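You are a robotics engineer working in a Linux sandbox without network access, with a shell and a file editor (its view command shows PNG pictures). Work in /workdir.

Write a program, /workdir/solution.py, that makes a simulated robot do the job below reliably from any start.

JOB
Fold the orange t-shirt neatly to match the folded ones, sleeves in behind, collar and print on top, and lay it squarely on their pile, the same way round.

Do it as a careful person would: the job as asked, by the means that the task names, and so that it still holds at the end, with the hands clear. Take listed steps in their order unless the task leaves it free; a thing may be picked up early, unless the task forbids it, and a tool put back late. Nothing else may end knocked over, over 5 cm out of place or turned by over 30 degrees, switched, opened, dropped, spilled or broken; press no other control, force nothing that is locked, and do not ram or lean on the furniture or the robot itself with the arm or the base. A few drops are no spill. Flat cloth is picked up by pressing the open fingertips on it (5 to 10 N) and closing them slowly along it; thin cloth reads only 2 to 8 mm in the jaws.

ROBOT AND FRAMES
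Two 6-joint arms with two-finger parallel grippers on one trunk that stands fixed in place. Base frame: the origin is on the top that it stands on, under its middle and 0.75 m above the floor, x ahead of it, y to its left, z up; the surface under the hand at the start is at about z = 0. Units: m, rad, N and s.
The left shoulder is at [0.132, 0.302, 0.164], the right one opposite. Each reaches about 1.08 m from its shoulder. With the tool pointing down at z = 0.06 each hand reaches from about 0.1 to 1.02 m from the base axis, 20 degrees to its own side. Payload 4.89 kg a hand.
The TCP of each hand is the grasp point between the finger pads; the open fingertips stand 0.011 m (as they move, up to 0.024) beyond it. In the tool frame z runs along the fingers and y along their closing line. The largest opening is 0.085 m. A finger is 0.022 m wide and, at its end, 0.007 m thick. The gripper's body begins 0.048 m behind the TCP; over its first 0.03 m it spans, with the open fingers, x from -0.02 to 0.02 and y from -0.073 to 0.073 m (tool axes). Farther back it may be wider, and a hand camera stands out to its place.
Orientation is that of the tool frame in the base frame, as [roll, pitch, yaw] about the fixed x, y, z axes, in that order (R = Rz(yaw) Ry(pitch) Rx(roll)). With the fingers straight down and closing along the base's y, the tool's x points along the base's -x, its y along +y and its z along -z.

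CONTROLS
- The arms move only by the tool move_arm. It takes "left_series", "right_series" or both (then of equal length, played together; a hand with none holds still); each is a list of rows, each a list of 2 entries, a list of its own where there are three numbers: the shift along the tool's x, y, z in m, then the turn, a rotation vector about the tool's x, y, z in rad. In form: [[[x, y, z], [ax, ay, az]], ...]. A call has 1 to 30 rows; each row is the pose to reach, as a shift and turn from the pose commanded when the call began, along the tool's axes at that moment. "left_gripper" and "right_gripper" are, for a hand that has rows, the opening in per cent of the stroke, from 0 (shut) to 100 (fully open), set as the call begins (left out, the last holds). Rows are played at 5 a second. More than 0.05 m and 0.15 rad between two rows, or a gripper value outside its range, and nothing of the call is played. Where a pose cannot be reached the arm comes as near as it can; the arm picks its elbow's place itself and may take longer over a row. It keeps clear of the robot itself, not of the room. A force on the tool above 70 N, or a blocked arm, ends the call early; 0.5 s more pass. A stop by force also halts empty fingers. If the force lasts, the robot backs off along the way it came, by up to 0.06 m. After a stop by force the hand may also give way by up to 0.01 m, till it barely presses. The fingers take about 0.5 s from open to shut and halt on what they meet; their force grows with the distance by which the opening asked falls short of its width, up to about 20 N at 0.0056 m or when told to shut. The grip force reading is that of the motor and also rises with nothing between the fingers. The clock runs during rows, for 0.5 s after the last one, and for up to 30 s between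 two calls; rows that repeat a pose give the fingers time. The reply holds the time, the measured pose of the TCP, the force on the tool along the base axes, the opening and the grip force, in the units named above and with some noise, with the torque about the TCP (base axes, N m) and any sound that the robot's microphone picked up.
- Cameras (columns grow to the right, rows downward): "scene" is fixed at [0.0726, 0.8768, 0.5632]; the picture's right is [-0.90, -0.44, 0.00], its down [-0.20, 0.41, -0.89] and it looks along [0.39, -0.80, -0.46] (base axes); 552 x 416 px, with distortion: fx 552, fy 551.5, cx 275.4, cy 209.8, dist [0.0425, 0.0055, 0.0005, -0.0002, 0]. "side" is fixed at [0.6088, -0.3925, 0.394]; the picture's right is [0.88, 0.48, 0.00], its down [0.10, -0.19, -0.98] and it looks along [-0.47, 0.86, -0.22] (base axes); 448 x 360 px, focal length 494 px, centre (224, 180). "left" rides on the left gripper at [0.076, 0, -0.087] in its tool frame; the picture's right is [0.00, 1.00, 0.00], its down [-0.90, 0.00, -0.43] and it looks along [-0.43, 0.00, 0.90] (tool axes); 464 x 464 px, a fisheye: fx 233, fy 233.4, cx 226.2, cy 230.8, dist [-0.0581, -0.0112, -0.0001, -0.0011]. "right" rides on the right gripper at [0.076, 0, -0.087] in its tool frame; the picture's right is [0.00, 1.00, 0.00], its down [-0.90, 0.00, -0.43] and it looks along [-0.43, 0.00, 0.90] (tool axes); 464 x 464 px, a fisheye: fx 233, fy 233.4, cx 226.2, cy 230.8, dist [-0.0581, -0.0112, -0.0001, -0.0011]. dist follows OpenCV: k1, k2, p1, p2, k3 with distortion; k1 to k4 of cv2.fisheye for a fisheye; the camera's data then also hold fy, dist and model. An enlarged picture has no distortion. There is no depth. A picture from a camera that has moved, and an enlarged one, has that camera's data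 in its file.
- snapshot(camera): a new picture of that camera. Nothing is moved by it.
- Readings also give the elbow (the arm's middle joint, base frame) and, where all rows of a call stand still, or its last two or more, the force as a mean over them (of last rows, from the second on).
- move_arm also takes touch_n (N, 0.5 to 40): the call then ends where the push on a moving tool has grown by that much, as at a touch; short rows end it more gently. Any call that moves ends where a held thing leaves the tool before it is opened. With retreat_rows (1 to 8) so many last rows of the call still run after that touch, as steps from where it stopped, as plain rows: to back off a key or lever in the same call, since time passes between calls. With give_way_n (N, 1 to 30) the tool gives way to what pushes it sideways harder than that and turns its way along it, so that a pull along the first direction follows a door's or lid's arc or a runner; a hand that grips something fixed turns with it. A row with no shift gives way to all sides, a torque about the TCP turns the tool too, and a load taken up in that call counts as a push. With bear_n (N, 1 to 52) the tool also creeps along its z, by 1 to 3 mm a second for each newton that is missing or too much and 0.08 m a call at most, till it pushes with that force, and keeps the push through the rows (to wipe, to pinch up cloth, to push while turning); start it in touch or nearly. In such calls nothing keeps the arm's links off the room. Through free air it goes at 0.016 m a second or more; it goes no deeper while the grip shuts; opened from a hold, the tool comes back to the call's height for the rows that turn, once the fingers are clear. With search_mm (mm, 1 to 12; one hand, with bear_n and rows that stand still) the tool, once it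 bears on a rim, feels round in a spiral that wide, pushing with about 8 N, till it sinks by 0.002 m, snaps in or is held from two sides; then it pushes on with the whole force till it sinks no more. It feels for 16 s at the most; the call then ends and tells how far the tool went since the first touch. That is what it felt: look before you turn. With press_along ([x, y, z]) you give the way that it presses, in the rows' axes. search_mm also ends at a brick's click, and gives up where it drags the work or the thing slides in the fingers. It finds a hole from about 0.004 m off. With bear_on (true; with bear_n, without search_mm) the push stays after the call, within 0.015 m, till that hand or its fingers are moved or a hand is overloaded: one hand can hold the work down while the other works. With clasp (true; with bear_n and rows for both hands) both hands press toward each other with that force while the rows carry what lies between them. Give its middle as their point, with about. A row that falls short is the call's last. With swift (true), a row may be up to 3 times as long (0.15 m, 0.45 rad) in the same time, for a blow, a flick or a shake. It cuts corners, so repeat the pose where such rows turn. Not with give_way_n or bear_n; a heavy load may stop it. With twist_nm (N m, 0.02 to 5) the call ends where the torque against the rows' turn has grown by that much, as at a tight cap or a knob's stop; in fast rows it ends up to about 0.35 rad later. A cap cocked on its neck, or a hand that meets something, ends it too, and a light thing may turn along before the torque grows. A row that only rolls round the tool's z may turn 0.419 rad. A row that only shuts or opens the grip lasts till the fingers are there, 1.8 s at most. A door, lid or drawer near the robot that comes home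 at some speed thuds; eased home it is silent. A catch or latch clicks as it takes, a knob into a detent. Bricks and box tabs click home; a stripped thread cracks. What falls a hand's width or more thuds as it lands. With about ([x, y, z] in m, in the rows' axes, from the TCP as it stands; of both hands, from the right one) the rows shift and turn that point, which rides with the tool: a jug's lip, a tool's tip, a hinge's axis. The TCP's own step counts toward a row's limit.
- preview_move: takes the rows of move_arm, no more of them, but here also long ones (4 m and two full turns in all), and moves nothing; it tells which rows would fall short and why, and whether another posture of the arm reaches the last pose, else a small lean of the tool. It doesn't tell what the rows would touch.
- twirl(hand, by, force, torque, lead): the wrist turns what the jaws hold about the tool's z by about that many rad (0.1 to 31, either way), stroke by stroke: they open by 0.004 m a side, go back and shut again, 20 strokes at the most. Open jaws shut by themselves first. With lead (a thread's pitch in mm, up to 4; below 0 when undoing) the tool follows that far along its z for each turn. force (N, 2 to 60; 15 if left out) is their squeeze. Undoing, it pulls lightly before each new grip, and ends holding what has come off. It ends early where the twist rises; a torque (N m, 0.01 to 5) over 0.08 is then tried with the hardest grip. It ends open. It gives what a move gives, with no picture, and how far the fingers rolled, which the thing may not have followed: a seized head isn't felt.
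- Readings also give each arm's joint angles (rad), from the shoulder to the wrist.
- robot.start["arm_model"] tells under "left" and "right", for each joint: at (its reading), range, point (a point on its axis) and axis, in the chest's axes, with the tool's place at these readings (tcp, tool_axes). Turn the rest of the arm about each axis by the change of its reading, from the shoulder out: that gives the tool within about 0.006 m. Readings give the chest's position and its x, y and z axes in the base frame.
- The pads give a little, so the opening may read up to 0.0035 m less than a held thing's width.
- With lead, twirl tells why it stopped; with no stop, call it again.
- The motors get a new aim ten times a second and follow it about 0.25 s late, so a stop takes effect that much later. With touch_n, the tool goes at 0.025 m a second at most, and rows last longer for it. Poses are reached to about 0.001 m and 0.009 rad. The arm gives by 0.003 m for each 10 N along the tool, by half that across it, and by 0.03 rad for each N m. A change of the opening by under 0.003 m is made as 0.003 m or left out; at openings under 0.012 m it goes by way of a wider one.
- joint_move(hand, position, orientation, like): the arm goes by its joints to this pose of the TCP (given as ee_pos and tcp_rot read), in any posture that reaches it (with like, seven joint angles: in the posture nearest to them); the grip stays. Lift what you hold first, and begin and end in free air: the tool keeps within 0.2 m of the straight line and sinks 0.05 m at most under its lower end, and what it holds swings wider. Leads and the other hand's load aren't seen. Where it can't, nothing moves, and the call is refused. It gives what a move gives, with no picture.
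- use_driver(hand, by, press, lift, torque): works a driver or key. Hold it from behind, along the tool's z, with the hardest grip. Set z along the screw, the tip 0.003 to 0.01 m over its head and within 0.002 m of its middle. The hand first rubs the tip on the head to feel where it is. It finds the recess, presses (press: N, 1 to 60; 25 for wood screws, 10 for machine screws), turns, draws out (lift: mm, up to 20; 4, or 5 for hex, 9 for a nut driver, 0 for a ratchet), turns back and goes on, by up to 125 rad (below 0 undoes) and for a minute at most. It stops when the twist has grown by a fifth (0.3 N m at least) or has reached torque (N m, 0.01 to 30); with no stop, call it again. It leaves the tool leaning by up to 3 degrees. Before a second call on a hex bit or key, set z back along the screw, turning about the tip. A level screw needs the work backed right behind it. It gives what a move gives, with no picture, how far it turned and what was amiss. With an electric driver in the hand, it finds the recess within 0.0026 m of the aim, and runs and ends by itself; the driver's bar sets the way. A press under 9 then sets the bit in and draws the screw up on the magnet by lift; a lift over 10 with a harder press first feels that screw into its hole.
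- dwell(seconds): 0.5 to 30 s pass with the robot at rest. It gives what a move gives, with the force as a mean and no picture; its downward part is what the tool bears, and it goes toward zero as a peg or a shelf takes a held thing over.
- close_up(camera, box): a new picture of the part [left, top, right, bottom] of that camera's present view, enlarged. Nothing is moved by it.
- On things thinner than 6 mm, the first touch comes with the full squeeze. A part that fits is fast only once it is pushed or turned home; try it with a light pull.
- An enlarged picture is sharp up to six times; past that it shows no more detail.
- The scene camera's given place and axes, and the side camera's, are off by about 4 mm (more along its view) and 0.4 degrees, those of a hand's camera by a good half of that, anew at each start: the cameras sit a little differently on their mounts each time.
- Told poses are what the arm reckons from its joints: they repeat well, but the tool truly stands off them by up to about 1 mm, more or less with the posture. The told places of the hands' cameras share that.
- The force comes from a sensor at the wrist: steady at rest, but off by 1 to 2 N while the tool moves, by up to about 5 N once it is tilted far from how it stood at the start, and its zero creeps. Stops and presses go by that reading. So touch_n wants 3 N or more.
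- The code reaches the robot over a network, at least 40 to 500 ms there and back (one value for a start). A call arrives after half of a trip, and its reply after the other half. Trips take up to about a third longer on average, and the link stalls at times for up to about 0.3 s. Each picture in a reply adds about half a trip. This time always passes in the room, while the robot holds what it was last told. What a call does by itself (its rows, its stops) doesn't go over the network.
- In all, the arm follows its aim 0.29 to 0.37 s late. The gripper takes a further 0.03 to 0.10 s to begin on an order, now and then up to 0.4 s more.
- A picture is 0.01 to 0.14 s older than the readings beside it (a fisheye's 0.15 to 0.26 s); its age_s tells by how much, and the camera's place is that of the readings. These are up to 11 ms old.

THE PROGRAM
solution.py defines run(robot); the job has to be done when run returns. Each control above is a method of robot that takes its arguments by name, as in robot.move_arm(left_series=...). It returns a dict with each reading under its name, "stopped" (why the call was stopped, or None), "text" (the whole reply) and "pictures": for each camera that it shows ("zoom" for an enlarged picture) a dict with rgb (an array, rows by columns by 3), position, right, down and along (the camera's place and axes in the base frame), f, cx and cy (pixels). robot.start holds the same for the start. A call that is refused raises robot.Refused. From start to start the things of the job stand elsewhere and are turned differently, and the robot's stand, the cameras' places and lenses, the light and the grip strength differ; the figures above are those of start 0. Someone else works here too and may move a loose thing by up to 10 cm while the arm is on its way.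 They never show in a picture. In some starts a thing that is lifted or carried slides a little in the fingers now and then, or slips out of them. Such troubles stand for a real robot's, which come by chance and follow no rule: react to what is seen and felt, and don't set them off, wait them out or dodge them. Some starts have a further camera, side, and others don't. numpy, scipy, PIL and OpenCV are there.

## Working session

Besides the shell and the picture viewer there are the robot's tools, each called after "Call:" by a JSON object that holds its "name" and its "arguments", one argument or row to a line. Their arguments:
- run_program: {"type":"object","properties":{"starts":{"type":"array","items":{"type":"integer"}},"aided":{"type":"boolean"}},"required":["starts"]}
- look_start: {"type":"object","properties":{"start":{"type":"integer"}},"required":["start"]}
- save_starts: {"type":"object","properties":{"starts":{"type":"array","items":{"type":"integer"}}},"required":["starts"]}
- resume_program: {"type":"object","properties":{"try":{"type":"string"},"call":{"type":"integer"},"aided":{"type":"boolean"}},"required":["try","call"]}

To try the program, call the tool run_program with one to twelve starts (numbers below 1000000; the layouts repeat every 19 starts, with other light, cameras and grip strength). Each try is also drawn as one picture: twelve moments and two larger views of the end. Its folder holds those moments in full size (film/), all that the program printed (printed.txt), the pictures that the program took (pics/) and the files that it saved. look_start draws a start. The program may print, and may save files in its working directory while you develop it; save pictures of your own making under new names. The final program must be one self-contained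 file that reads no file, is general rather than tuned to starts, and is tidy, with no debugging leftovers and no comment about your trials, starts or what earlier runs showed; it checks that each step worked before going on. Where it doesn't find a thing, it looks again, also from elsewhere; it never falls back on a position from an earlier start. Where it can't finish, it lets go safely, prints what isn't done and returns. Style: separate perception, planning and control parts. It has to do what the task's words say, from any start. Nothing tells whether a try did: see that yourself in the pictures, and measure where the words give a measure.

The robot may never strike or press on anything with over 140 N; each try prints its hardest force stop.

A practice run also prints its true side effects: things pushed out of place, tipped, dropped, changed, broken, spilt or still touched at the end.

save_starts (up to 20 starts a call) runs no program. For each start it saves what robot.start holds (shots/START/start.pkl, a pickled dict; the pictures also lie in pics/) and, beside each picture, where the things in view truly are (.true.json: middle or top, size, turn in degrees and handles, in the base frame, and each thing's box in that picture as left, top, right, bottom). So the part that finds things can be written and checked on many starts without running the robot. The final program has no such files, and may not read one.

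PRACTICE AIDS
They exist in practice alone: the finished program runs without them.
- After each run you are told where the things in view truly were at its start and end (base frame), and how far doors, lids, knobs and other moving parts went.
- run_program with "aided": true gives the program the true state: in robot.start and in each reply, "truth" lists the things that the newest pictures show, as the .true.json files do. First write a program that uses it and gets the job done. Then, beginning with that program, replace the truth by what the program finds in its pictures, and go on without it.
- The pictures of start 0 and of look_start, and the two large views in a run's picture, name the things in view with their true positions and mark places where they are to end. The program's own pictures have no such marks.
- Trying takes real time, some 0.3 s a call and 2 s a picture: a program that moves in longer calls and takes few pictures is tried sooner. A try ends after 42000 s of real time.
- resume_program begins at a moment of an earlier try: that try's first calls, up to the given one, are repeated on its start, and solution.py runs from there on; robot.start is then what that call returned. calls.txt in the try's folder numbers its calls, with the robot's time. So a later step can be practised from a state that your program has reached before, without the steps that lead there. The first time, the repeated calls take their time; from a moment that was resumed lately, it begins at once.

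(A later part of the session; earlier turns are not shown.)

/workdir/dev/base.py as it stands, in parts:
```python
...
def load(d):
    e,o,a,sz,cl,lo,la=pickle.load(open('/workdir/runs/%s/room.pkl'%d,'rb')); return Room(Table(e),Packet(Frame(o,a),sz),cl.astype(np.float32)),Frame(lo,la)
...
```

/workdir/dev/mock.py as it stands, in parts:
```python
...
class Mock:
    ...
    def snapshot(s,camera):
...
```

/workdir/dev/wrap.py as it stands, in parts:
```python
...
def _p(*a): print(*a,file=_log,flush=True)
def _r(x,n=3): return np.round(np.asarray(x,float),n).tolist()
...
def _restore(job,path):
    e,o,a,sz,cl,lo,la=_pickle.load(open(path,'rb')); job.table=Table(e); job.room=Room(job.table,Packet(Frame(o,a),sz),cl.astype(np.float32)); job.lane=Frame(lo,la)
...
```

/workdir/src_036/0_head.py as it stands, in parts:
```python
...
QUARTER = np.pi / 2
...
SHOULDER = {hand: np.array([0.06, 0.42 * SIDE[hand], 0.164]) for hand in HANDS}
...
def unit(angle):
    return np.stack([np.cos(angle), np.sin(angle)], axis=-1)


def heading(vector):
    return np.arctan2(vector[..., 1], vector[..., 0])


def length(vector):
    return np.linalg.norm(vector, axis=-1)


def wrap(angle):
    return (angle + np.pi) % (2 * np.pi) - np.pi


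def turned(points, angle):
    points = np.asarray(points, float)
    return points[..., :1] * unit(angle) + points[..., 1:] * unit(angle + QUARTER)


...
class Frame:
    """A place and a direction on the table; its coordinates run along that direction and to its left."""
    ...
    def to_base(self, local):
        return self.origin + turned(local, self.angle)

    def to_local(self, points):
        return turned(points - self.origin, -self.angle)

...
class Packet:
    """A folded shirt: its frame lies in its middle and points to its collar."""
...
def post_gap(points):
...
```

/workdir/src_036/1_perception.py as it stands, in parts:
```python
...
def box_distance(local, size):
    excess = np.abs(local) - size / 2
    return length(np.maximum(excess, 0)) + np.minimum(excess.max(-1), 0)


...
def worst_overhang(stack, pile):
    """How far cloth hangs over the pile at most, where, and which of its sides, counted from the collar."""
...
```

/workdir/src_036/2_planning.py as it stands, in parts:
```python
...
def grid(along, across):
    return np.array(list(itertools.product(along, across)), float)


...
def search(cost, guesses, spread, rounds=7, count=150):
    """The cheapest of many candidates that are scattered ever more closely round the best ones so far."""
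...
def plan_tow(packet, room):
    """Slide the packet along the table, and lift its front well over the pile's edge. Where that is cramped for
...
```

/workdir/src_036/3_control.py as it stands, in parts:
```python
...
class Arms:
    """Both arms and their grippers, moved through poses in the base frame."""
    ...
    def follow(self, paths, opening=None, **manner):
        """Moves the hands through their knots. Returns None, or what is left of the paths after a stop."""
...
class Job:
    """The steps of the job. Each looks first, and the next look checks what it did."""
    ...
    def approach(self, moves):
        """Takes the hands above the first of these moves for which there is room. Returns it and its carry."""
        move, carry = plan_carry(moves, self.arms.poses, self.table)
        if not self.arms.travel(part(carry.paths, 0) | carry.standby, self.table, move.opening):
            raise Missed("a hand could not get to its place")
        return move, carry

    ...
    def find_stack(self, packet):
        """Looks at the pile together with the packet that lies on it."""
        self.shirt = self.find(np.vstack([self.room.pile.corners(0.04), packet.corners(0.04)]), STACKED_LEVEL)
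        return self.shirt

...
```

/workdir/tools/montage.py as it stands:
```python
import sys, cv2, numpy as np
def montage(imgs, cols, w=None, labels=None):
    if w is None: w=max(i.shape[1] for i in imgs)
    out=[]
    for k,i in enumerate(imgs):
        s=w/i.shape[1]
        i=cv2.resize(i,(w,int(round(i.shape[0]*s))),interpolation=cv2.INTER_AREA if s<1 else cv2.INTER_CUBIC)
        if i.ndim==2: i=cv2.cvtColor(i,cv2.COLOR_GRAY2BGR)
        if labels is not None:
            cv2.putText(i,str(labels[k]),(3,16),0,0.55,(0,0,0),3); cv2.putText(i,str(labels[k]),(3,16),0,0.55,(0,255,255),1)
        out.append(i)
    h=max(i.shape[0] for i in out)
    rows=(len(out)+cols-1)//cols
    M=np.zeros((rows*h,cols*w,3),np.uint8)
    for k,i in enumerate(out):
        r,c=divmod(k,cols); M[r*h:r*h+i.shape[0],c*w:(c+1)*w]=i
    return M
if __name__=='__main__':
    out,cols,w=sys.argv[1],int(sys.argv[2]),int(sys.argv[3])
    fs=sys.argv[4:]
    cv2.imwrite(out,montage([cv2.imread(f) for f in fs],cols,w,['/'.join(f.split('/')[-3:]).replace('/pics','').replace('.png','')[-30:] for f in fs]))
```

```bash
cd /workdir; export OMP_NUM_THREADS=1 OPENBLAS_NUM_THREADS=1; cat > dev/t71.py <<'E'
exec(open('/workdir/dev/base.py').read())
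D=pickle.load(open('/workdir/dev/tows.pkl','rb'))
def sim(e,L0,L1,k,leg=-1,full=False):
    g=e['legs'][leg]; T=g['track']; P=Frame(e['po'],e['pa'])
    T=np.concatenate([np.linspace(a,b,6)[:-1] for a,b in zip(T,T[1:])]+[T[-1:]])
    th=g['angle']+np.pi; out=[]
    for a,b in zip(T,T[1:]):
        d=b[:2]-a[:2]; s=length(d); 
        mid=a[:2]-0.15*unit(th); on=box_distance(P.to_local(mid),e['ps'])<0
        h=a[2]-0.026-on*0.042
        L=L0+(L1-L0)*np.clip((h-0.02)/0.094,0,1)
        th+=s*np.sin(heading(d)-th)/L+k*s*np.sin(2*(a[3]-QUARTER-th))/2/L
        out.append((*a[:2],th))
    return np.array(out) if full else np.degrees(wrap(th+np.pi-e['pa']))
def postgap(e):
    o=sim(e,0.155,0.155,0,full=True); body=grid((0,-0.05,-0.1,-0.15,-0.2),(-0.095,0.095)); Q=o[:,None,:2]+turned(body,o[:,None,2])
    return min(post_gap(np.insert(Q,2,z,axis=-1)).min() for z in(0,0.05,0.095)), (length(Q-SHOULDER['right'][:2])-0.072).min()
if __name__=='__main__':
  for e in D:
    P=Frame(e['po'],e['pa']); t=e['truth']; hem=P.to_local(t['own'][:2,:2]).mean(0) if t else [np.nan]*2; neck=P.to_local(t['neck'][:2]) if t else [np.nan]*2
    e['hem']=hem; e['neck']=neck
    print(e['d'][:3],e['d'][9:].rjust(4),'L%-2d'%(int(e['d'][9:])%19),len(e['legs']),'meas %+3.0f m%.2f'%(e['angle'],e['match']),'hem %+.3f %+.3f neck %+.3f %+.3f'%(*hem,*neck),'| L.155 %+3.0f L.12 %+3.0f L.19 %+3.0f var %+3.0f'%(sim(e,.155,.155,0),sim(e,.12,.12,0),sim(e,.19,.19,0),sim(e,.155,.1,0)),'gap post %.3f foot %.3f'%postgap(e))
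  for sel,name in ((lambda e:True,'all'),(lambda e:len(e['legs'])==1,'one'),(lambda e:len(e['legs'])==2,'two')):
    E=[e for e in D if sel(e)]; y=np.array([e['angle'] for e in E])
    for free in ([1,0,0,0],[1,1,0,0],[1,1,1,0],[1,1,1,1],[1,0,0,1]):
        free=np.array(free,bool)
        def f(x):
            p=np.array([0.155,0,0,0.]); p[free]=x
            return np.array([sim(e,p[0],p[0]+p[1],p[2])+p[3] for e in E])-y
        r=optimize.least_squares(f,np.array([0.155,0,0,0.])[free],loss='soft_l1',f_scale=4,diff_step=None,x_scale=np.array([.01,.01,.1,1])[free]); print(name,len(E),r.x,'rms %.1f'%np.sqrt(np.mean(r.fun**2)),'raw %.1f'%np.sqrt(np.mean(y**2)))
E
timeout 580 python3 dev/t71.py
```

```text
018   57 L0  1 meas  -1 m0.81 hem +0.097 -0.024 neck +0.091 -0.023 | L.155  +2 L.12  -1 L.19  +6 var  -1 gap post 0.071 foot 0.035
018   58 L1  1 meas  +1 m0.85 hem +0.095 +0.013 neck +0.096 +0.004 | L.155  +1 L.12  -0 L.19  +3 var  -0 gap post 0.006 foot 0.017
018   60 L3  1 meas  +4 m0.92 hem +0.050 -0.001 neck +0.117 +0.012 | L.155  +2 L.12  -1 L.19  +6 var  -1 gap post 0.005 foot -0.003
018   63 L6  1 meas  +1 m0.79 hem +0.099 +0.015 neck +0.093 +0.007 | L.155  +1 L.12  -1 L.19  +4 var  -1 gap post -0.003 foot 0.002
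018   64 L7  1 meas -11 m0.90 hem +0.054 -0.028 neck +0.116 -0.037 | L.155  -0 L.12  +0 L.19  +1 var  -0 gap post -0.021 foot 0.091
018   65 L8  1 meas  -6 m0.79 hem +0.083 +0.002 neck +0.091 -0.023 | L.155  +2 L.12  -2 L.19  +6 var  -1 gap post 0.033 foot -0.008
018   74 L17 1 meas +14 m0.48 hem +0.241 +0.038 neck -0.091 +0.007 | L.155  +1 L.12  -1 L.19  +3 var  -0 gap post 0.000 foot 0.026
020  105 L10 1 meas -16 m0.48 hem +0.184 -0.060 neck +0.240 -0.066 | L.155  +1 L.12  -1 L.19  +4 var  -0 gap post 0.007 foot 0.003
020  112 L17 1 meas -11 m0.78 hem +0.196 -0.040 neck +0.205 -0.057 | L.155  +1 L.12  -1 L.19  +3 var  -0 gap post 0.001 foot 0.027
020  118 L4  1 meas  +3 m0.85 hem +0.365 +0.042 neck +0.393 +0.052 | L.155  +2 L.12  -1 L.19  +6 var  -1 gap post 0.006 foot -0.001
020  121 L7  1 meas  -4 m0.86 hem +0.351 -0.014 neck +0.414 -0.035 | L.155  -0 L.12  +0 L.19  +1 var  -0 gap post -0.022 foot 0.087
020   85 L9  1 meas  +7 m0.82 hem +0.368 +0.021 neck +0.401 +0.016 | L.155  +1 L.12  -0 L.19  +3 var  -1 gap post -0.012 foot 0.025
020   88 L12 1 meas  -4 m0.65 hem +0.394 +0.006 neck +0.416 +0.007 | L.155  +2 L.12  -1 L.19  +6 var  +0 gap post 0.020 foot 0.185
020   95 L0  1 meas  -6 m0.64 hem +0.191 -0.037 neck +0.243 -0.022 | L.155  +2 L.12  -1 L.19  +6 var  -1 gap post 0.077 foot 0.030
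022  152 L0  1 meas  +1 m0.79 hem +0.075 -0.016 neck +0.114 -0.003 | L.155  +3 L.12  -1 L.19  +9 var  +0 gap post 0.069 foot 0.035
022  153 L1  1 meas  -2 m0.83 hem +0.087 +0.014 neck +0.096 -0.030 | L.155  +1 L.12  -0 L.19  +3 var  +0 gap post 0.004 foot 0.024
022  156 L4  2 meas  +5 m0.92 hem +0.102 +0.019 neck +0.096 +0.011 | L.155  +1 L.12  -0 L.19  +3 var  +0 gap post 0.006 foot 0.007
022  174 L3  2 meas  +8 m0.80 hem +0.075 +0.034 neck +0.100 -0.012 | L.155  +3 L.12  +0 L.19  +5 var  +1 gap post -0.004 foot 0.009
022  179 L8  2 meas  +4 m0.69 hem +0.077 +0.034 neck +0.095 +0.026 | L.155  +4 L.12  +1 L.19  +8 var  +2 gap post 0.027 foot -0.014
022  181 L10 1 meas  +4 m0.86 hem +0.092 +0.015 neck +0.093 -0.001 | L.155  +1 L.12  -1 L.19  +4 var  +0 gap post 0.005 foot 0.002
022  197 L7  1 meas  +5 m0.76 hem +0.055 +0.015 neck +0.083 +0.015 | L.155  -1 L.12  -0 L.19  +0 var  -1 gap post -0.021 foot 0.085
022  226 L17 1 meas  +4 m0.79 hem +0.077 +0.028 neck +0.101 +0.019 | L.155  +1 L.12  -1 L.19  +3 var  +0 gap post 0.001 foot 0.031
023  247 L0  1 meas  -1 m0.86 hem +0.071 +0.014 neck +0.092 +0.000 | L.155  +4 L.12  -1 L.19 +10 var  +0 gap post 0.073 foot 0.032
023  250 L3  2 meas +13 m0.96 hem +0.080 +0.022 neck +0.101 +0.011 | L.155  +3 L.12  +1 L.19  +6 var  +2 gap post -0.001 foot 0.012
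023  254 L7  1 meas  +3 m0.77 hem +0.082 -0.012 neck +0.105 +0.005 | L.155  -1 L.12  -0 L.19  +1 var  -1 gap post -0.021 foot 0.084
023  259 L12 1 meas  +4 m0.78 hem +0.098 +0.001 neck +0.092 -0.035 | L.155  +2 L.12  -2 L.19  +7 var  +0 gap post 0.015 foot 0.182
023  261 L14 1 meas  +1 m0.66 hem +0.078 -0.041 neck +0.102 -0.014 | L.155  +1 L.12  -1 L.19  +4 var  -0 gap post -0.005 foot 0.009
023  268 L2  1 meas  +3 m0.89 hem +0.085 +0.019 neck +0.106 -0.028 | L.155  +0 L.12  -1 L.19  +2 var  -1 gap post -0.029 foot 0.052
023  270 L4  2 meas  +3 m0.95 hem +0.087 -0.008 neck +0.096 -0.031 | L.155  +2 L.12  +0 L.19  +5 var  +1 gap post 0.007 foot 0.010
023  274 L8  2 meas +10 m0.71 hem +0.105 +0.021 neck +0.093 -0.016 | L.155  +4 L.12  +1 L.19  +7 var  +2 gap post 0.028 foot -0.019
023  283 L17 1 meas  -2 m0.82 hem +0.090 -0.007 neck +0.096 -0.026 | L.155  +1 L.12  -1 L.19  +4 var  +0 gap post 0.001 foot 0.029
023  284 L18 1 meas  +3 m0.92 hem +0.087 +0.009 neck +0.105 -0.030 | L.155  +1 L.12  -1 L.19  +4 var  -0 gap post -0.011 foot 0.013
024  285 L0  1 meas  +1 m0.74 hem +0.103 -0.019 neck +0.100 +0.008 | L.155  +3 L.12  -5 L.19 +11 var  -3 gap post 0.073 foot 0.028
024  287 L2  1 meas  +3 m0.83 hem +0.084 -0.011 neck +0.084 +0.004 | L.155  -1 L.12  -2 L.19  +1 var  -2 gap post -0.023 foot 0.041
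024  288 L3  2 meas  +2 m0.85 hem +0.083 -0.015 neck +0.069 -0.024 | L.155  -3 L.12  -6 L.19  +1 var  -5 gap post 0.016 foot 0.011
024  289 L4  2 meas  -1 m0.60 hem +0.097 -0.035 neck +0.077 -0.016 | L.155  -1 L.12  -3 L.19  +2 var  -2 gap post 0.015 foot -0.002
024  290 L5  1 meas  -6 m0.82 hem +0.106 -0.027 neck +0.091 -0.025 | L.155  +2 L.12  -4 L.19 +10 var  -3 gap post 0.050 foot 0.047
024  293 L8  2 meas  -1 m0.73 hem +0.098 -0.017 neck +0.088 -0.009 | L.155  -8 L.12 -13 L.19  -2 var -12 gap post 0.054 foot -0.018
024  294 L9  1 meas  +3 m0.63 hem +0.092 -0.009 neck +0.103 -0.003 | L.155  -1 L.12  -2 L.19  +2 var  -1 gap post -0.004 foot 0.014
024  297 L12 1 meas  -6 m0.77 hem +0.103 -0.035 neck +0.098 -0.035 | L.155  -2 L.12  -5 L.19  +2 var  -3 gap post 0.032 foot 0.185Traceback (most recent call last):
  File "/workdir/dev/t71.py", line 22, in <module>
    print(e['d'][:3],e['d'][9:].rjust(4),'L%-2d'%(int(e['d'][9:])%19),len(e['legs']),'meas %+3.0f m%.2f'%(e['angle'],e['match']),'hem %+.3f %+.3f neck %+.3f %+.3f'%(*hem,*neck),'| L.155 %+3.0f L.12 %+3.0f L.19 %+3.0f var %+3.0f'%(sim(e,.155,.155,0),sim(e,.12,.12,0),sim(e,.19,.19,0),sim(e,.155,.1,0)),'gap post %.3f foot %.3f'%postgap(e))
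                                                                                                                                                                                                                                                                                                                                       ~~~~~~~^^^
  File "/workdir/dev/t71.py", line 16, in postgap
    o=sim(e,0.155,0.155,0,full=True); body=grid((0,-0.05,-0.1,-0.15,-0.2),(-0.095,0.095)); Q=o[:,None,:2]+turned(body,o[:,None,2])
                                                                                             ~^^^^^^^^^^^
IndexError: too many indices for array: array is 1-dimensional, but 2 were indexed
```

```bash
cd /workdir; export OMP_NUM_THREADS=1 OPENBLAS_NUM_THREADS=1; sed -i "s|^D=pickle.load(open('/workdir/dev/tows.pkl','rb'))|D=[e for e in pickle.load(open('/workdir/dev/tows.pkl','rb')) if e['d'][:3]>='022' and e['d']!='024_start298']|" dev/t71.py; timeout 580 python3 dev/t71.py | tail -n +27
```

```text
024  299 L14 1 meas  +1 m0.91 hem +0.301 -0.025 neck +0.295 -0.037 | L.155  -1 L.12  -2 L.19  +2 var  -2 gap post -0.005 foot 0.008
024  300 L15 2 meas  -1 m0.90 hem +0.082 +0.006 neck +0.096 -0.013 | L.155  -1 L.12  -5 L.19  +4 var  -4 gap post 0.011 foot -0.008
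027  304 L0  1 meas  -7 m0.80 hem +0.121 -0.008 neck +0.092 -0.016 | L.155  +3 L.12  -2 L.19 +10 var  -5 gap post 0.078 foot 0.038
027  305 L1  1 meas  -1 m0.87 hem +0.097 +0.016 neck +0.110 -0.012 | L.155  -0 L.12  -1 L.19  +2 var  -0 gap post 0.009 foot 0.011
027  307 L3  2 meas  +6 m0.95 hem +0.088 +0.004 neck +0.103 +0.008 | L.155  -1 L.12  -3 L.19  +2 var  -4 gap post 0.005 foot -0.001
027  308 L4  2 meas  +1 m0.88 hem +0.096 -0.001 neck +0.089 -0.007 | L.155  -1 L.12  -2 L.19  +1 var  -2 gap post 0.008 foot 0.001
027  310 L6  2 meas  +3 m0.93 hem +0.086 +0.020 neck +0.101 +0.008 | L.155  -1 L.12  -2 L.19  +1 var  -2 gap post 0.007 foot 0.003
027  311 L7  1 meas  -4 m0.92 hem +0.086 +0.006 neck +0.105 -0.012 | L.155  -4 L.12  -5 L.19  -2 var  -5 gap post -0.013 foot 0.079
027  312 L8  2 meas  -3 m0.90 hem +0.101 +0.004 neck +0.090 -0.010 | L.155  -1 L.12  -4 L.19  +2 var  -5 gap post 0.025 foot -0.022
027  313 L9  1 meas  -1 m0.84 hem +0.095 +0.002 neck +0.094 +0.013 | L.155  -2 L.12  -3 L.19  +1 var  -3 gap post -0.005 foot 0.015
027  315 L11 2 meas  +8 m0.96 hem +0.087 +0.027 neck +0.095 +0.012 | L.155  -0 L.12  -2 L.19  +2 var  -2 gap post 0.017 foot -0.001
027  316 L12 1 meas  -1 m0.81 hem +0.103 -0.002 neck +0.101 -0.021 | L.155  -1 L.12  -3 L.19  +4 var  -1 gap post 0.026 foot 0.186
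027  319 L15 2 meas  +6 m0.90 hem +0.094 +0.012 neck +0.099 +0.010 | L.155  -1 L.12  -4 L.19  +3 var  -5 gap post 0.005 foot -0.010
027  321 L17 1 meas  -1 m0.86 hem +0.107 +0.003 neck +0.106 -0.010 | L.155  -0 L.12  -1 L.19  +2 var  -1 gap post 0.007 foot 0.014
036  323 L0  1 meas  -1 m0.81 hem +0.108 -0.020 neck +0.101 -0.017 | L.155  +2 L.12  -4 L.19  +9 var  -5 gap post 0.077 foot 0.027
036  325 L2  1 meas  -9 m0.64 hem +0.090 -0.022 neck +0.110 -0.033 | L.155  -4 L.12  -5 L.19  -1 var  -5 gap post -0.016 foot 0.027
036  326 L3  2 meas  +2 m0.76 hem +0.091 +0.016 neck +0.058 +0.004 | L.155  -3 L.12  -4 L.19  -1 var  -4 gap post 0.008 foot -0.023
036  328 L5  1 meas  -1 m0.75 hem +0.097 -0.003 neck +0.107 +0.000 | L.155  +2 L.12  -3 L.19  +8 var  -4 gap post 0.054 foot 0.044
036  331 L8  2 meas  +3 m0.77 hem +0.116 +0.003 neck +0.075 -0.012 | L.155  -4 L.12  -8 L.19  +1 var  -9 gap post 0.025 foot -0.008
036  333 L10 2 meas  -0 m0.96 hem +0.093 +0.022 neck +0.101 +0.010 | L.155  -2 L.12  -3 L.19  +0 var  -4 gap post 0.010 foot 0.012
036  334 L11 2 meas  +2 m0.95 hem +0.094 +0.015 neck +0.097 +0.001 | L.155  -3 L.12  -5 L.19  -0 var  -5 gap post 0.026 foot -0.011
036  336 L13 1 meas -10 m0.81 hem +0.103 -0.022 neck +0.100 -0.034 | L.155  +1 L.12  -4 L.19  +7 var  -4 gap post 0.071 foot 0.063
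036  337 L14 2 meas  +1 m0.93 hem +0.106 +0.004 neck +0.082 +0.004 | L.155  -3 L.12  -4 L.19  -1 var  -4 gap post 0.005 foot 0.010
036  338 L15 2 meas -13 m0.89 hem +0.091 -0.035 neck +0.098 -0.043 | L.155  -4 L.12  -8 L.19  +1 var  -9 gap post 0.006 foot -0.015
036  339 L16 1 meas  -8 m0.89 hem +0.098 -0.024 neck +0.101 -0.049 | L.155  -0 L.12  -2 L.19  +3 var  -1 gap post 0.065 foot 0.051
036  341 L18 1 meas  -3 m0.89 hem +0.086 +0.000 neck +0.101 -0.015 | L.155  -1 L.12  -3 L.19  +2 var  -3 gap post -0.005 foot 0.008
all 52 [0.152] rms 4.8 raw 4.9
all 52 [ 0.164 -0.025] rms 4.8 raw 4.9
all 52 [ 0.148  0.002 -0.349] rms 4.7 raw 4.9
all 52 [ 0.108  0.031 -0.526  7.133] rms 3.9 raw 4.9
all 52 [0.116 3.411] rms 4.3 raw 4.9
one 30 [0.13] rms 3.6 raw 4.2
one 30 [ 0.161 -0.054] rms 3.4 raw 4.2
one 30 [ 0.151 -0.028 -0.324] rms 3.3 raw 4.2
one 30 [ 0.122 -0.001 -0.437  4.229] rms 3.0 raw 4.2
one 30 [0.107 1.935] rms 3.3 raw 4.2
two 22 [0.196] rms 4.4 raw 5.8
two 22 [0.186 0.018] rms 4.5 raw 5.8
two 22 [ 0.335 -0.037  1.367] rms 4.5 raw 5.8
two 22 [ 5.908 -5.883 22.492  3.928] rms 4.1 raw 5.8
two 22 [0.161 3.439] rms 4.1 raw 5.8
```

```bash
cd /workdir; cat dev/x60.py dev/x62.py dev/x66.py; cat build.sh; cat tools/top.py
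```

```text
_tc=tow_course
def tow_course(packet,room):
    P=room.pile; g=P.frame.to_base((0.025-P.size[0]/2,0)); a=P.frame.angle+np.radians(_BIAS)
    return _tc(packet,Room(room.table,Packet(Frame(g+(P.size[0]/2-0.025)*unit(a),a),P.size),room.clutter))
def _resume(robot):
    job=Job(robot); _restore(job,'/workdir/runs/%s/room.pkl'%_RUN)
    packet=fit_packet(job.find_shirt(around(np.array(_AT),0.15),PACKET_LEVEL),0.0)
    job.perform(plan_tow(packet,job.room)); by_its_collar(job.find_stack(job.room.pile),job.room.pile); worst_overhang(job.shirt,job.room.pile)
_convey=Arms.convey; _done=[0]
def _drop(self,paths,all_hands=False):
    if _done[0]: return _convey(self,paths,all_hands)
    _done[0]=1; h,p=next(iter(paths.items())); rest=np.concatenate([np.cumsum(length(np.diff(p[::-1,:2],axis=0)))[::-1],[0]]); k=np.argmax(rest<_REST)
    self.follow({h:p[:k]}); self.hold([h],0.02); self.follow({h:p[k:k+2]+(0,0,0.01,0,0,0)}); self.hold([h],0.0); _p('DROPPED'); return False
Arms.convey=_drop
def _resume(robot):
    job=Job(robot); _restore(job,'/workdir/runs/%s/room.pkl'%_RUN)
    packet=fit_packet(job.find_shirt(around(np.array(_AT),0.15),PACKET_LEVEL),_ANG)
    try: job.stack(packet); job.square_up()
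    except Trouble as e: print('Not done',e); _p('TROUBLE',e)
def _resume(robot):
    job=Job(robot); _restore(job,'/workdir/runs/%s/room.pkl'%_RUN); P=job.room.pile; a=job.arms
    m,c=plan_carry([plan_patting(P)],a.poses,job.table); a.travel(part(c.paths,0)|c.standby,job.table,_O0)
    for h,p in c.paths.items():
        for k in _K:
            q=p[1+6*k+2].copy(); q[2]=PILE_TOP+_Z+fingertip_reach(_O0,length(q[4:]))
            a.follow({h:[q+(0,0,0.05,0,0,0),q+(0,0,0.03,0,0,0),q+(0,0,0.012,0,0,0),q,q]},_O0); a.hold([h],_O1,rows=2); a.follow({h:[q+(0,0,0.05,0,0,0)]})
        a.follow({h:p[-1:]})
    worst_overhang(job.find_stack(P),P)
#!/bin/bash
# usage: build.sh [dev [extra file]]
cd /workdir; cat src/[0-9]_*.py > solution.py
[ "$1" = dev ] && cat dev/wrap.py $2 >> solution.py
python -c "import ast;ast.parse(open('solution.py').read())"; wc -l solution.py
# top.py px first last dirs... : high resolution top-down crops of the pictures behind the FOUND lines -> viz/a.png
import sys,re,json,glob,cv2,numpy as np
sys.path.insert(0,'/workdir/tools')
from montage import montage
def top(png,c,half,z,n=420,ang=0.0):
    j=json.load(open(png[:-4]+'.json'))
    im=cv2.imread(png); u=np.linspace(half,-half,n); A,B=np.meshgrid(u,u,indexing='ij')
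    X=c[0]+A*np.cos(ang)-B*np.sin(ang); Y=c[1]+A*np.sin(ang)+B*np.cos(ang)
    P=np.dstack([X,Y,np.full_like(X,z)])-np.array(j['position'])
    x,y,zz=P@np.array(j['right']),P@np.array(j['down']),P@np.array(j['along'])
    r=np.hypot(x,y)+1e-9; a=np.arctan2(r,zz); s=a*np.polyval([*j.get('dist',[0,0,0,0])[::-1],1.0],a**2)/r
    if j.get('model')!='fisheye': s=1/zz
    return cv2.remap(im,(j['cx']+j['f']*s*x).astype(np.float32),(j['cy']+j.get('fy',j['f'])*s*y).astype(np.float32),cv2.INTER_CUBIC)
def founds(d):
    L=list(open(d+'/log.txt')); res=[]
    pics=sorted(p for p in glob.glob(d+'/pics/*.png') if not p.split('/')[-1].startswith('000'))
    snaps=[int(l.split()[0]) for l in open(d+'/calls.txt') if 'snapshot' in l or 'close_up' in l]
    off=0
    m=re.search(r'RESUMED (\d+)',''.join(L))
    if m: off=int(m[1])
    m=re.search(r'CALLS (\d+)',''.join(L))
    if m: off=max(int(l.split()[0]) for l in open(d+'/calls.txt') if l[:1].isdigit())-int(m[1])
    snaps=snaps[len(snaps)-len(pics):]
    for i,l in enumerate(L):
        m=re.match(r'FOUND v(\d+) #(\d+) c=\[(.*?), (.*?)\] area=(\S+) span=(\S+)',l)
        if m and int(m[2])+off in snaps:
            ang=0.0; z=0.005
            for x in L[i+1:i+6]:
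                if x.startswith('FOUND'): break
                f=re.match(r'FIT .*\] (\S+) misfit (\S+)',x)
                if f and float(f[2])<0.04: ang=np.radians(float(f[1]))
                f=re.match(r'PACKET \(\[.*?\], (\S+),',x)
                if f: ang=np.radians(float(f[1]))
                f=re.match(r'TRUTH c \[.*?, .*?, (.*?)\]',x)
                if f: z=float(f[1])
            res.append(dict(v=int(m[1]),png=pics[snaps.index(int(m[2])+off)],c=(float(m[3]),float(m[4])),span=float(m[6]),ang=ang,z=z,call=int(m[2])+off))
    return res
if __name__=='__main__':
    w,a,b=map(int,sys.argv[1:4]); rows=[]
    for d in sys.argv[4:]:
        F=founds(d); F=F[a:b] if b else F[a:]; row=[]
        for f in F:
            im=top(f['png'],f['c'],max(0.16,f['span']/2+0.02),f['z'],w,f['ang'])
            cv2.putText(im,'%s v%d #%d'%(d.split('start')[-1],f['v'],f['call']),(3,14),0,0.5,(0,255,255),1); row.append(im)
        rows.append(row)
    n=max(map(len,rows)); ims=[]
    for r in rows: ims+=r+[np.zeros((w,w,3),np.uint8)]*(n-len(r))
    cv2.imwrite('/workdir/viz/a.png',montage(ims,n,w))
```

```bash
cd /workdir; cat > dev/x72.py <<'E'
import re as _re
def _source():
    s=_os.getcwd().split('start')[-1]; return '/workdir/runs/%s_start%s'%('036' if int(s)>322 else '027',s)
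def _last_packet():
    L=open(_source()+'/log.txt').read().rsplit('STEP plan_tow',1)[0]; K=[eval(m) for m in _re.findall(r'PACKET (\(.*\))',L)]
    k=K[-1] if 'STEP plan_tow' in L else K[-2]
    return Packet(Frame(np.array(k[0]),np.radians(k[1])),np.array(k[2]))
def _watch(arms,h,tag):
    r=arms.robot.snapshot(camera=h); P=_job[0].room.pile.frame; t=[t for t in r['truth'] if t['name']=='orange t-shirt']
    s='WATCH #%d %s hand %s z %.3f yaw %.0f'%(_n[0],tag,_r(P.to_local(arms.poses[h][:2])),arms.poses[h][2],np.degrees(wrap(2*(arms.poses[h][3]-P.angle-QUARTER)))/2)
    if t:
        t=t[0]; own=np.array(t['own_corners']); s+=' c %s hem %s %s neck %s z %.3f'%(_r(P.to_local(np.array(t['centre'][:2]))),_r(P.to_local(own[0,:2])),_r(P.to_local(own[1,:2])),_r(P.to_local(np.array(t['neck'][:2]))),t['neck'][2])
    _p(s)
_convey=Arms.convey
def _watched(self,paths,all_hands=False):
    h,p=next(iter(paths.items())); rest=np.concatenate([np.cumsum(length(np.diff(p[::-1,:2],axis=0)))[::-1],[0]]); i=0
    for stop in (0.45,0.36,0.29,0.23,0.17,0.11,0.06,0.001):
        k=np.argmax(rest<stop)+1
        if k>i: self.follow({h:[*p[i:k],p[k-1]]}); i=k; _watch(self,h,'rest %.3f'%rest[k-1])
    return True
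def _resume(robot):
    job=Job(robot); _restore(job,_source()+'/room.pkl'); Arms.convey=_watched
    move,carry=job.approach([plan_tow(_last_packet(),job.room)]); _watch(job.arms,next(iter(carry.paths)),'before')
    job.arms.carry(move,carry,job.table); worst_overhang(job.find_stack(job.room.pile),job.room.pile)
E
./build.sh dev dev/x72.py; grep -n "STEP plan_tow" runs/036_start3{25,36,38,39}/log.txt runs/027_start304/log.txt
```

```text
1629 solution.py
runs/036_start325/log.txt:117:STEP plan_tow after #71 t=184
runs/036_start336/log.txt:121:STEP plan_tow after #73 t=172
runs/036_start338/log.txt:120:STEP plan_tow after #73 t=181
runs/036_start338/log.txt:139:STEP plan_tow after #87 t=211
runs/036_start339/log.txt:119:STEP plan_tow after #71 t=167
runs/027_start304/log.txt:119:STEP plan_tow after #72 t=168
```

Call:
{"name": "resume_program", "arguments": {
  "try": "036_start339",
  "call": 71,
  "aided": true
}}

```text
start 339: the program ran to its end; ended at 201 s after 25 calls; force stops 0; side effects: none; picture: runs/037_start339/film.png
truly, at the start (base frame, m): orange t-shirt middle [0.318, 0.357, 0.034], its own corners (two of the hem, then the upper outer ends) [[0.397, 0.371, 0.001], [0.327, 0.351, 0.001], [0.253, 0.445, 0.001], [0.379, 0.303, 0.001]], the middle of its top edge [0.236, 0.358, 0.01], 18% lying open; window handle middle [0.779, 0.006, 0.377], turned to 0.0 degrees (shut 0.0, open 90.0)
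truly, at the end (base frame, m): orange t-shirt middle [0.129, -0.201, 0.054], its own corners (two of the hem, then the upper outer ends) [[0.218, -0.169, 0.05], [0.226, -0.22, 0.054], [0.139, -0.22, 0.057], [0.171, -0.221, 0.052]], the middle of its top edge [0.233, -0.217, 0.057], 25% lying open; folded orange t-shirt middle [0.128, -0.183, 0.031], turned -76.0 degrees; folded orange t-shirt middle [0.136, -0.174, 0.01], turned -78.0 degrees; red plug middle [0.212, -0.441, 0.007], turned 90.0 degrees; red plug middle [0.212, -0.483, 0.007], turned 90.0 degrees; green plug middle [0.212, -0.524, 0.007], turned 90.0 degrees; red patch lead middle [0.341, -0.462, 0.003]; synthesizer level knob middle [0.308, -0.814, 0.064], turned to 135.0 degrees (shut 0.0, open 270.0); green plug middle [0.212, -0.566, 0.007], turned 90.0 degrees; synthesizer decay knob middle [0.308, -0.758, 0.064], turned to 135.0 degrees (shut 0.0, open 270.0)
truly, parts that move: window handle turns from 0 (shut) to 90 (open) degrees: 0 at the start, 0 to 0 on the way, 0 at the end; window sash turns from 0 (shut) to 80 (open) degrees: 0 at the start, 0 to 0 on the way, 0 at the end; synthesizer level knob turns from 0 (shut) to 270 (open) degrees: 135 at the start, 135 to 135 on the way, 135 at the end; synthesizer decay knob turns from 0 (shut) to 270 (open) degrees: 135 at the start, 135 to 135 on the way, 135 at the end; synthesizer speed knob turns from 0 (shut) to 270 (open) degrees: 135 at the start, 135 to 135 on the way, 135 at the end; synthesizer tune knob turns from 0 (shut) to 270 (open) degrees: 135 at the start, 135 to 135 on the way, 135 at the end
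393 s real, t=201
```

```bash
cd /workdir; export OMP_NUM_THREADS=1 OPENBLAS_NUM_THREADS=1; grep "WATCH\|OVER\|Trace" runs/037_start339/log.txt; cat > tools/watch.py <<'E'
# watch.py px run : the pictures behind the WATCH lines, raw and from above
exec(open('/workdir/dev/base.py').read())
w=int(sys.argv[1]); ims=[]
for d in sys.argv[2:]:
    p='/workdir/runs/'+d; L=open(p+'/log.txt').read(); room,_=load(d); P=room.pile
    pics=sorted(q for q in glob.glob(p+'/pics/*.png') if not q.split('/')[-1].startswith('000'))
    snaps=[int(l.split()[0]) for l in open(p+'/calls.txt') if 'snapshot' in l or 'close_up' in l]; snaps=snaps[len(snaps)-len(pics):]
    off=max(int(l.split()[0]) for l in open(p+'/calls.txt') if l[:1].isdigit())-int(re.search(r'CALLS (\d+)',L)[1])
    for m in list(re.finditer(r'WATCH #(\d+) (.*?) hand',L))[int(os.environ.get('FROM',1)):]:
        png=pics[snaps.index(int(m[1])+off)]; H=0.24; c=P.frame.to_base((0.12,0))
        im=_top.top(png,c,H,float(os.environ.get('Z',0.03)),w,P.frame.angle); s=w/H/2; h=P.size/2*s; y0=w/2+0.12*s
        cv2.rectangle(im,(int(w/2-h[1]),int(y0-h[0])),(int(w/2+h[1]),int(y0+h[0])),(255,255,0),1); cv2.line(im,(w//2,0),(w//2,w),(255,255,0),1)
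        cv2.putText(im,d[9:]+' '+m[2],(3,14),0,0.5,(0,255,255),1); ims.append(im)
cv2.imwrite('/workdir/viz/a.png',montage(ims,4,w))
E
python3 tools/watch.py 380 037_start339
```

```text
WATCH #3 before hand [0.337, 0.214] z 0.116 yaw 36 c [0.409, 0.273] hem [0.461, 0.34] [0.499, 0.306] neck [0.506, 0.321] z 0.010
WATCH #7 rest 0.435 hand [0.324, -0.091] z 0.039 yaw 69 c [0.365, -0.022] hem [0.391, 0.062] [0.437, 0.043] neck [0.438, 0.058] z 0.017
WATCH #9 rest 0.339 hand [0.234, -0.078] z 0.064 yaw 37 c [0.305, -0.044] hem [0.371, 0.011] [0.4, -0.031] neck [0.408, -0.018] z 0.015
WATCH #11 rest 0.266 hand [0.179, -0.03] z 0.090 yaw 13 c [0.248, -0.031] hem [0.328, -0.01] [0.336, -0.06] neck [0.35, -0.052] z 0.014
WATCH #13 rest 0.218 hand [0.137, -0.007] z 0.123 yaw 3 c [0.187, -0.018] hem [0.259, -0.009] [0.26, -0.06] neck [0.277, -0.054] z 0.012
WATCH #15 rest 0.170 hand [0.09, 0.002] z 0.140 yaw -1 c [0.137, -0.01] hem [0.203, -0.005] [0.202, -0.056] neck [0.22, -0.051] z 0.010
WATCH #17 rest 0.097 hand [0.017, 0.0] z 0.123 yaw 0 c [0.088, -0.011] hem [0.162, -0.002] [0.163, -0.053] neck [0.178, -0.049] z 0.020
WATCH #19 rest 0.048 hand [-0.031, -0.0] z 0.108 yaw 0 c [0.045, -0.013] hem [0.134, -0.001] [0.131, -0.055] neck [0.139, -0.053] z 0.049
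WATCH #21 rest 0.000 hand [-0.08, 0.0] z 0.085 yaw 0 c [0.001, -0.014] hem [0.094, -0.005] [0.089, -0.057] neck [0.096, -0.056] z 0.057
OVER 0.029 side 3 at [0.067, -0.117]
```

View /workdir/viz/a.png

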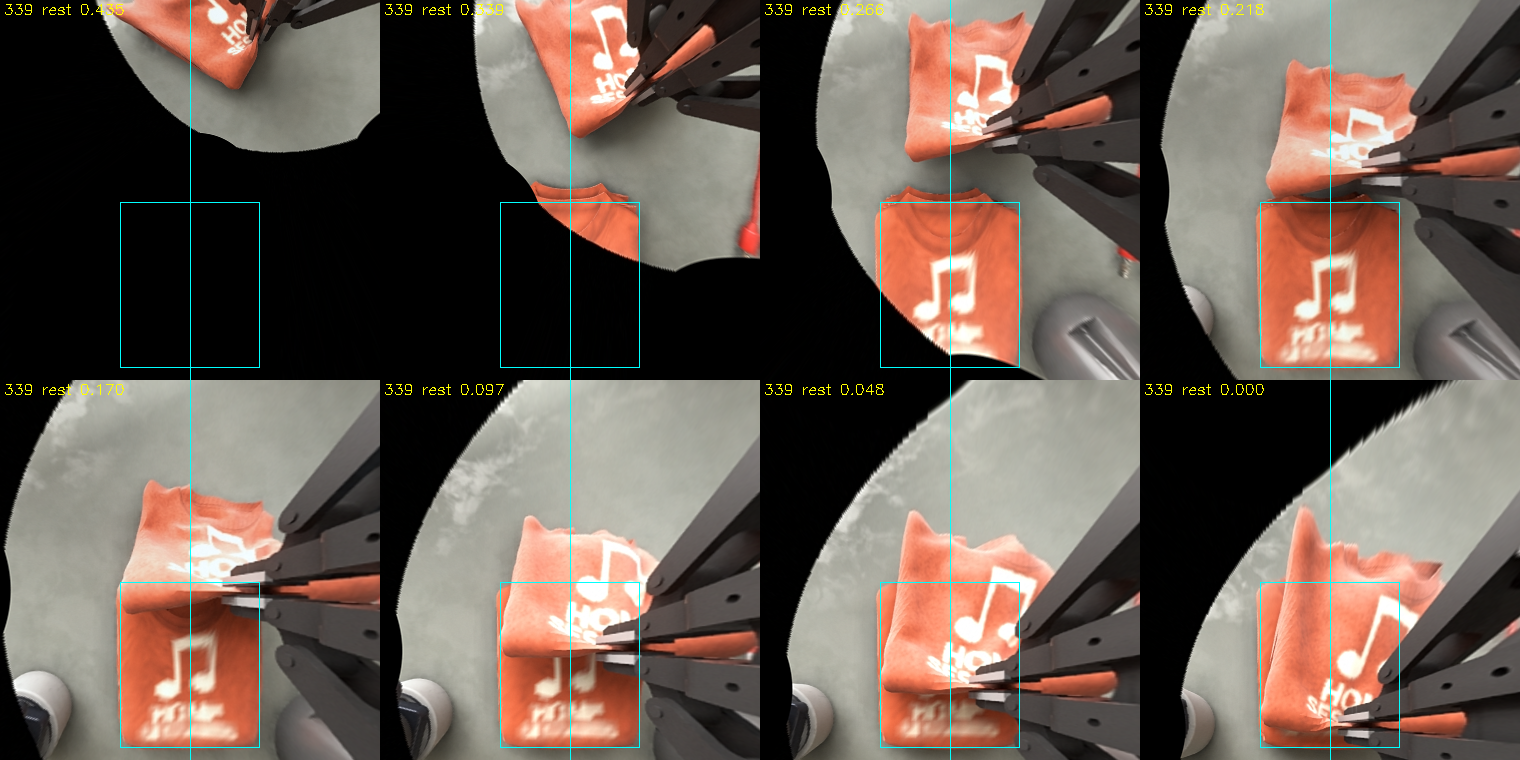

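Call:
{"name": "resume_program", "arguments": {
  "try": "036_start336",
  "call": 73,
  "aided": true
}}

```text
start 336: the program ran to its end; ended at 204 s after 24 calls; force stops 0; side effects: none; picture: runs/038_start336/film.png
truly, at the start (base frame, m): orange t-shirt middle [0.273, 0.338, 0.034], its own corners (two of the hem, then the upper outer ends) [[0.346, 0.368, 0.001], [0.283, 0.334, 0.001], [0.19, 0.41, 0.001], [0.344, 0.298, 0.001]], the middle of its top edge [0.192, 0.321, 0.01], 18% lying open; window handle middle [0.779, 0.006, 0.377], turned to 0.0 degrees (shut 0.0, open 90.0)
truly, at the end (base frame, m): orange t-shirt middle [0.133, -0.217, 0.054], its own corners (two of the hem, then the upper outer ends) [[0.231, -0.241, 0.05], [0.207, -0.277, 0.059], [0.123, -0.245, 0.051], [0.146, -0.203, 0.046]], the middle of its top edge [0.216, -0.267, 0.058], 27% lying open; folded orange t-shirt middle [0.135, -0.206, 0.031], turned -110.0 degrees; folded orange t-shirt middle [0.141, -0.206, 0.01], turned -112.0 degrees; red plug middle [0.212, -0.441, 0.007], turned 90.0 degrees
truly, parts that move: window handle turns from 0 (shut) to 90 (open) degrees: 0 at the start, 0 to 0 on the way, 0 at the end; window sash turns from 0 (shut) to 80 (open) degrees: 0 at the start, 0 to 0 on the way, 0 at the end; synthesizer tune knob turns from 0 (shut) to 270 (open) degrees: 135 at the start, 135 to 135 on the way, 135 at the end; synthesizer speed knob turns from 0 (shut) to 270 (open) degrees: 135 at the start, 135 to 135 on the way, 135 at the end; synthesizer decay knob turns from 0 (shut) to 270 (open) degrees: 135 at the start, 135 to 135 on the way, 135 at the end
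348 s real, t=203
```

Call:
{"name": "resume_program", "arguments": {
  "try": "036_start325",
  "call": 71,
  "aided": true
}}

```text
start 325: the program ran to its end; ended at 221 s after 24 calls; force stops 0; side effects: none; picture: runs/039_start325/film.png
truly, at the start (base frame, m): orange t-shirt middle [0.333, 0.105, 0.034], its own corners (two of the hem, then the upper outer ends) [[0.399, 0.06, 0.001], [0.335, 0.094, 0.001], [0.349, 0.213, 0.001], [0.338, 0.024, 0.001]], the middle of its top edge [0.275, 0.164, 0.009], 18% lying open; window handle middle [0.414, -0.405, 0.377], turned to 0.0 degrees (shut 0.0, open 90.0)
truly, at the end (base frame, m): orange t-shirt middle [-0.243, -0.039, 0.056], its own corners (two of the hem, then the upper outer ends) [[-0.163, -0.061, 0.051], [-0.189, -0.104, 0.051], [-0.269, -0.092, 0.05], [-0.218, -0.035, 0.059]], the middle of its top edge [-0.156, -0.109, 0.048], 26% lying open; folded orange t-shirt middle [-0.232, -0.031, 0.031], turned -117.0 degrees; folded orange t-shirt middle [-0.223, -0.032, 0.01], turned -118.0 degrees; red plug middle [-0.304, -0.32, 0.007], turned 45.0 degrees; red plug middle [-0.333, -0.35, 0.007], turned 45.0 degrees
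truly, parts that move: window handle turns from 0 (shut) to 90 (open) degrees: 0 at the start, 0 to 0 on the way, 0 at the end
378 s real, t=221
```

Call:
{"name": "resume_program", "arguments": {
  "try": "036_start338",
  "call": 87,
  "aided": true
}}

```text
start 338: the program ran to its end; ended at 239 s after 22 calls; force stops 0; side effects: none; picture: runs/040_start338/film.png
truly, at the start (base frame, m): orange t-shirt middle [0.347, 0.184, 0.034], its own corners (two of the hem, then the upper outer ends) [[0.399, 0.123, 0.001], [0.347, 0.173, 0.001], [0.39, 0.284, 0.001], [0.331, 0.104, 0.001]], the middle of its top edge [0.306, 0.256, 0.01], 18% lying open; window handle middle [0.414, -0.334, 0.377], turned to 0.0 degrees (shut 0.0, open 90.0)
truly, at the end (base frame, m): orange t-shirt middle [-0.21, -0.056, 0.057], its own corners (two of the hem, then the upper outer ends) [[-0.142, -0.122, 0.057], [-0.177, -0.144, 0.053], [-0.237, -0.067, 0.055], [-0.194, -0.068, 0.047]], the middle of its top edge [-0.161, -0.146, 0.056], 24% lying open; folded orange t-shirt middle [-0.198, -0.056, 0.031], turned -144.0 degrees; folded orange t-shirt middle [-0.197, -0.065, 0.01], turned -146.0 degrees; red plug middle [-0.304, -0.249, 0.007], turned 45.0 degrees; red plug middle [-0.333, -0.279, 0.007], turned 45.0 degrees; red patch lead middle [-0.227, -0.356, 0.003]; green plug middle [-0.362, -0.308, 0.007], turned 45.0 degrees
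truly, parts that move: window handle turns from 0 (shut) to 90 (open) degrees: 0 at the start, 0 to 0 on the way, 0 at the end; window sash turns from 0 (shut) to 80 (open) degrees: 0 at the start, 0 to 0 on the way, 0 at the end; synthesizer tune knob turns from 0 (shut) to 270 (open) degrees: 135 at the start, 135 to 135 on the way, 135 at the end; synthesizer speed knob turns from 0 (shut) to 270 (open) degrees: 135 at the start, 135 to 135 on the way, 135 at the end; synthesizer decay knob turns from 0 (shut) to 270 (open) degrees: 135 at the start, 135 to 135 on the way, 135 at the end; synthesizer level knob turns from 0 (shut) to 270 (open) degrees: 135 at the start, 135 to 135 on the way, 135 at the end
343 s real, t=239
```

```bash
cd /workdir; export OMP_NUM_THREADS=1 OPENBLAS_NUM_THREADS=1; grep -h "WATCH\|OVER\|Trace" runs/038_*/log.txt runs/039_*/log.txt runs/040_*/log.txt; FROM=-4 python3 tools/watch.py 380 038_start336 039_start325 040_start338
```

```text
WATCH #2 before hand [0.154, 0.355] z 0.116 yaw 74 c [0.174, 0.444] hem [0.175, 0.541] [0.221, 0.522] neck [0.207, 0.541] z 0.013
WATCH #6 rest 0.438 hand [0.335, -0.05] z 0.039 yaw -87 c [0.341, 0.029] hem [0.324, 0.127] [0.373, 0.117] neck [0.357, 0.126] z 0.016
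WATCH #8 rest 0.341 hand [0.243, -0.076] z 0.084 yaw 62 c [0.289, -0.023] hem [0.33, 0.064] [0.364, 0.028] neck [0.355, 0.046] z 0.016
WATCH #10 rest 0.268 hand [0.171, -0.066] z 0.139 yaw 39 c [0.212, -0.052] hem [0.272, -0.002] [0.286, -0.048] neck [0.292, -0.029] z 0.013
WATCH #12 rest 0.219 hand [0.127, -0.045] z 0.140 yaw 24 c [0.171, -0.044] hem [0.242, -0.014] [0.243, -0.061] neck [0.254, -0.045] z 0.013
WATCH #14 rest 0.146 hand [0.066, -0.005] z 0.138 yaw 4 c [0.122, -0.022] hem [0.202, -0.021] [0.186, -0.065] neck [0.202, -0.053] z 0.012
WATCH #16 rest 0.097 hand [0.018, 0.004] z 0.123 yaw 0 c [0.09, -0.014] hem [0.174, -0.01] [0.167, -0.057] neck [0.171, -0.042] z 0.017
WATCH #18 rest 0.049 hand [-0.03, 0.002] z 0.108 yaw 1 c [0.048, -0.011] hem [0.14, 0.0] [0.137, -0.043] neck [0.14, -0.03] z 0.047
WATCH #20 rest 0.000 hand [-0.079, -0.0] z 0.085 yaw 1 c [0.004, -0.011] hem [0.103, -0.003] [0.093, -0.045] neck [0.097, -0.033] z 0.058
OVER 0.027 side 3 at [0.067, -0.116]
WATCH #2 before hand [0.556, 0.29] z 0.116 yaw 73 c [0.583, 0.381] hem [0.576, 0.461] [0.631, 0.451] neck [0.617, 0.484] z 0.003
WATCH #6 rest 0.432 hand [0.348, -0.051] z 0.041 yaw 44 c [0.416, -0.012] hem [0.462, 0.054] [0.496, 0.013] neck [0.506, 0.048] z 0.003
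WATCH #8 rest 0.338 hand [0.254, -0.049] z 0.045 yaw 23 c [0.331, -0.034] hem [0.4, 0.011] [0.415, -0.041] neck [0.438, -0.011] z 0.004
WATCH #10 rest 0.266 hand [0.183, -0.037] z 0.081 yaw 11 c [0.252, -0.035] hem [0.324, -0.004] [0.329, -0.058] neck [0.358, -0.034] z 0.002
WATCH #12 rest 0.218 hand [0.135, -0.031] z 0.133 yaw 6 c [0.18, -0.036] hem [0.242, -0.015] [0.239, -0.068] neck [0.276, -0.046] z 0.002
WATCH #14 rest 0.169 hand [0.088, -0.022] z 0.140 yaw 2 c [0.133, -0.031] hem [0.197, -0.017] [0.187, -0.069] neck [0.228, -0.052] z 0.002
WATCH #16 rest 0.099 hand [0.019, -0.01] z 0.123 yaw -3 c [0.086, -0.024] hem [0.152, -0.01] [0.147, -0.06] neck [0.179, -0.052] z 0.010
WATCH #18 rest 0.051 hand [-0.03, -0.006] z 0.108 yaw -4 c [0.043, -0.017] hem [0.124, -0.004] [0.117, -0.054] neck [0.149, -0.044] z 0.043
WATCH #20 rest 0.000 hand [-0.081, -0.005] z 0.085 yaw -3 c [-0.001, -0.014] hem [0.08, 0.002] [0.076, -0.047] neck [0.109, -0.037] z 0.049
OVER 0.029 side 3 at [0.089, -0.117]
WATCH #2 before hand [0.205, -0.099] z 0.116 yaw 57 c [0.259, -0.022] hem [0.29, 0.059] [0.334, 0.039] neck [0.323, 0.061] z 0.012
WATCH #6 rest 0.327 hand [0.189, -0.111] z 0.062 yaw 53 c [0.236, -0.05] hem [0.268, 0.029] [0.313, 0.007] neck [0.303, 0.03] z 0.011
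WATCH #8 rest 0.278 hand [0.142, -0.099] z 0.134 yaw 38 c [0.186, -0.073] hem [0.232, -0.014] [0.266, -0.054] neck [0.266, -0.026] z 0.002
WATCH #10 rest 0.207 hand [0.093, -0.049] z 0.140 yaw 13 c [0.141, -0.052] hem [0.208, -0.025] [0.215, -0.078] neck [0.231, -0.052] z 0.002
WATCH #12 rest 0.159 hand [0.067, -0.01] z 0.140 yaw -2 c [0.121, -0.03] hem [0.193, -0.023] [0.188, -0.073] neck [0.21, -0.054] z 0.002
WATCH #14 rest 0.091 hand [0.0, -0.014] z 0.123 yaw 0 c [0.069, -0.025] hem [0.152, -0.005] [0.151, -0.05] neck [0.162, -0.037] z 0.029
WATCH #16 rest 0.046 hand [-0.035, 0.014] z 0.108 yaw -10 c [0.033, -0.01] hem [0.127, -0.009] [0.118, -0.05] neck [0.13, -0.039] z 0.052
WATCH #18 rest 0.000 hand [-0.072, -0.005] z 0.085 yaw -2 c [-0.002, -0.01] hem [0.092, 0.005] [0.089, -0.034] neck [0.1, -0.023] z 0.057
OVER 0.019 side 3 at [0.078, -0.106]
```

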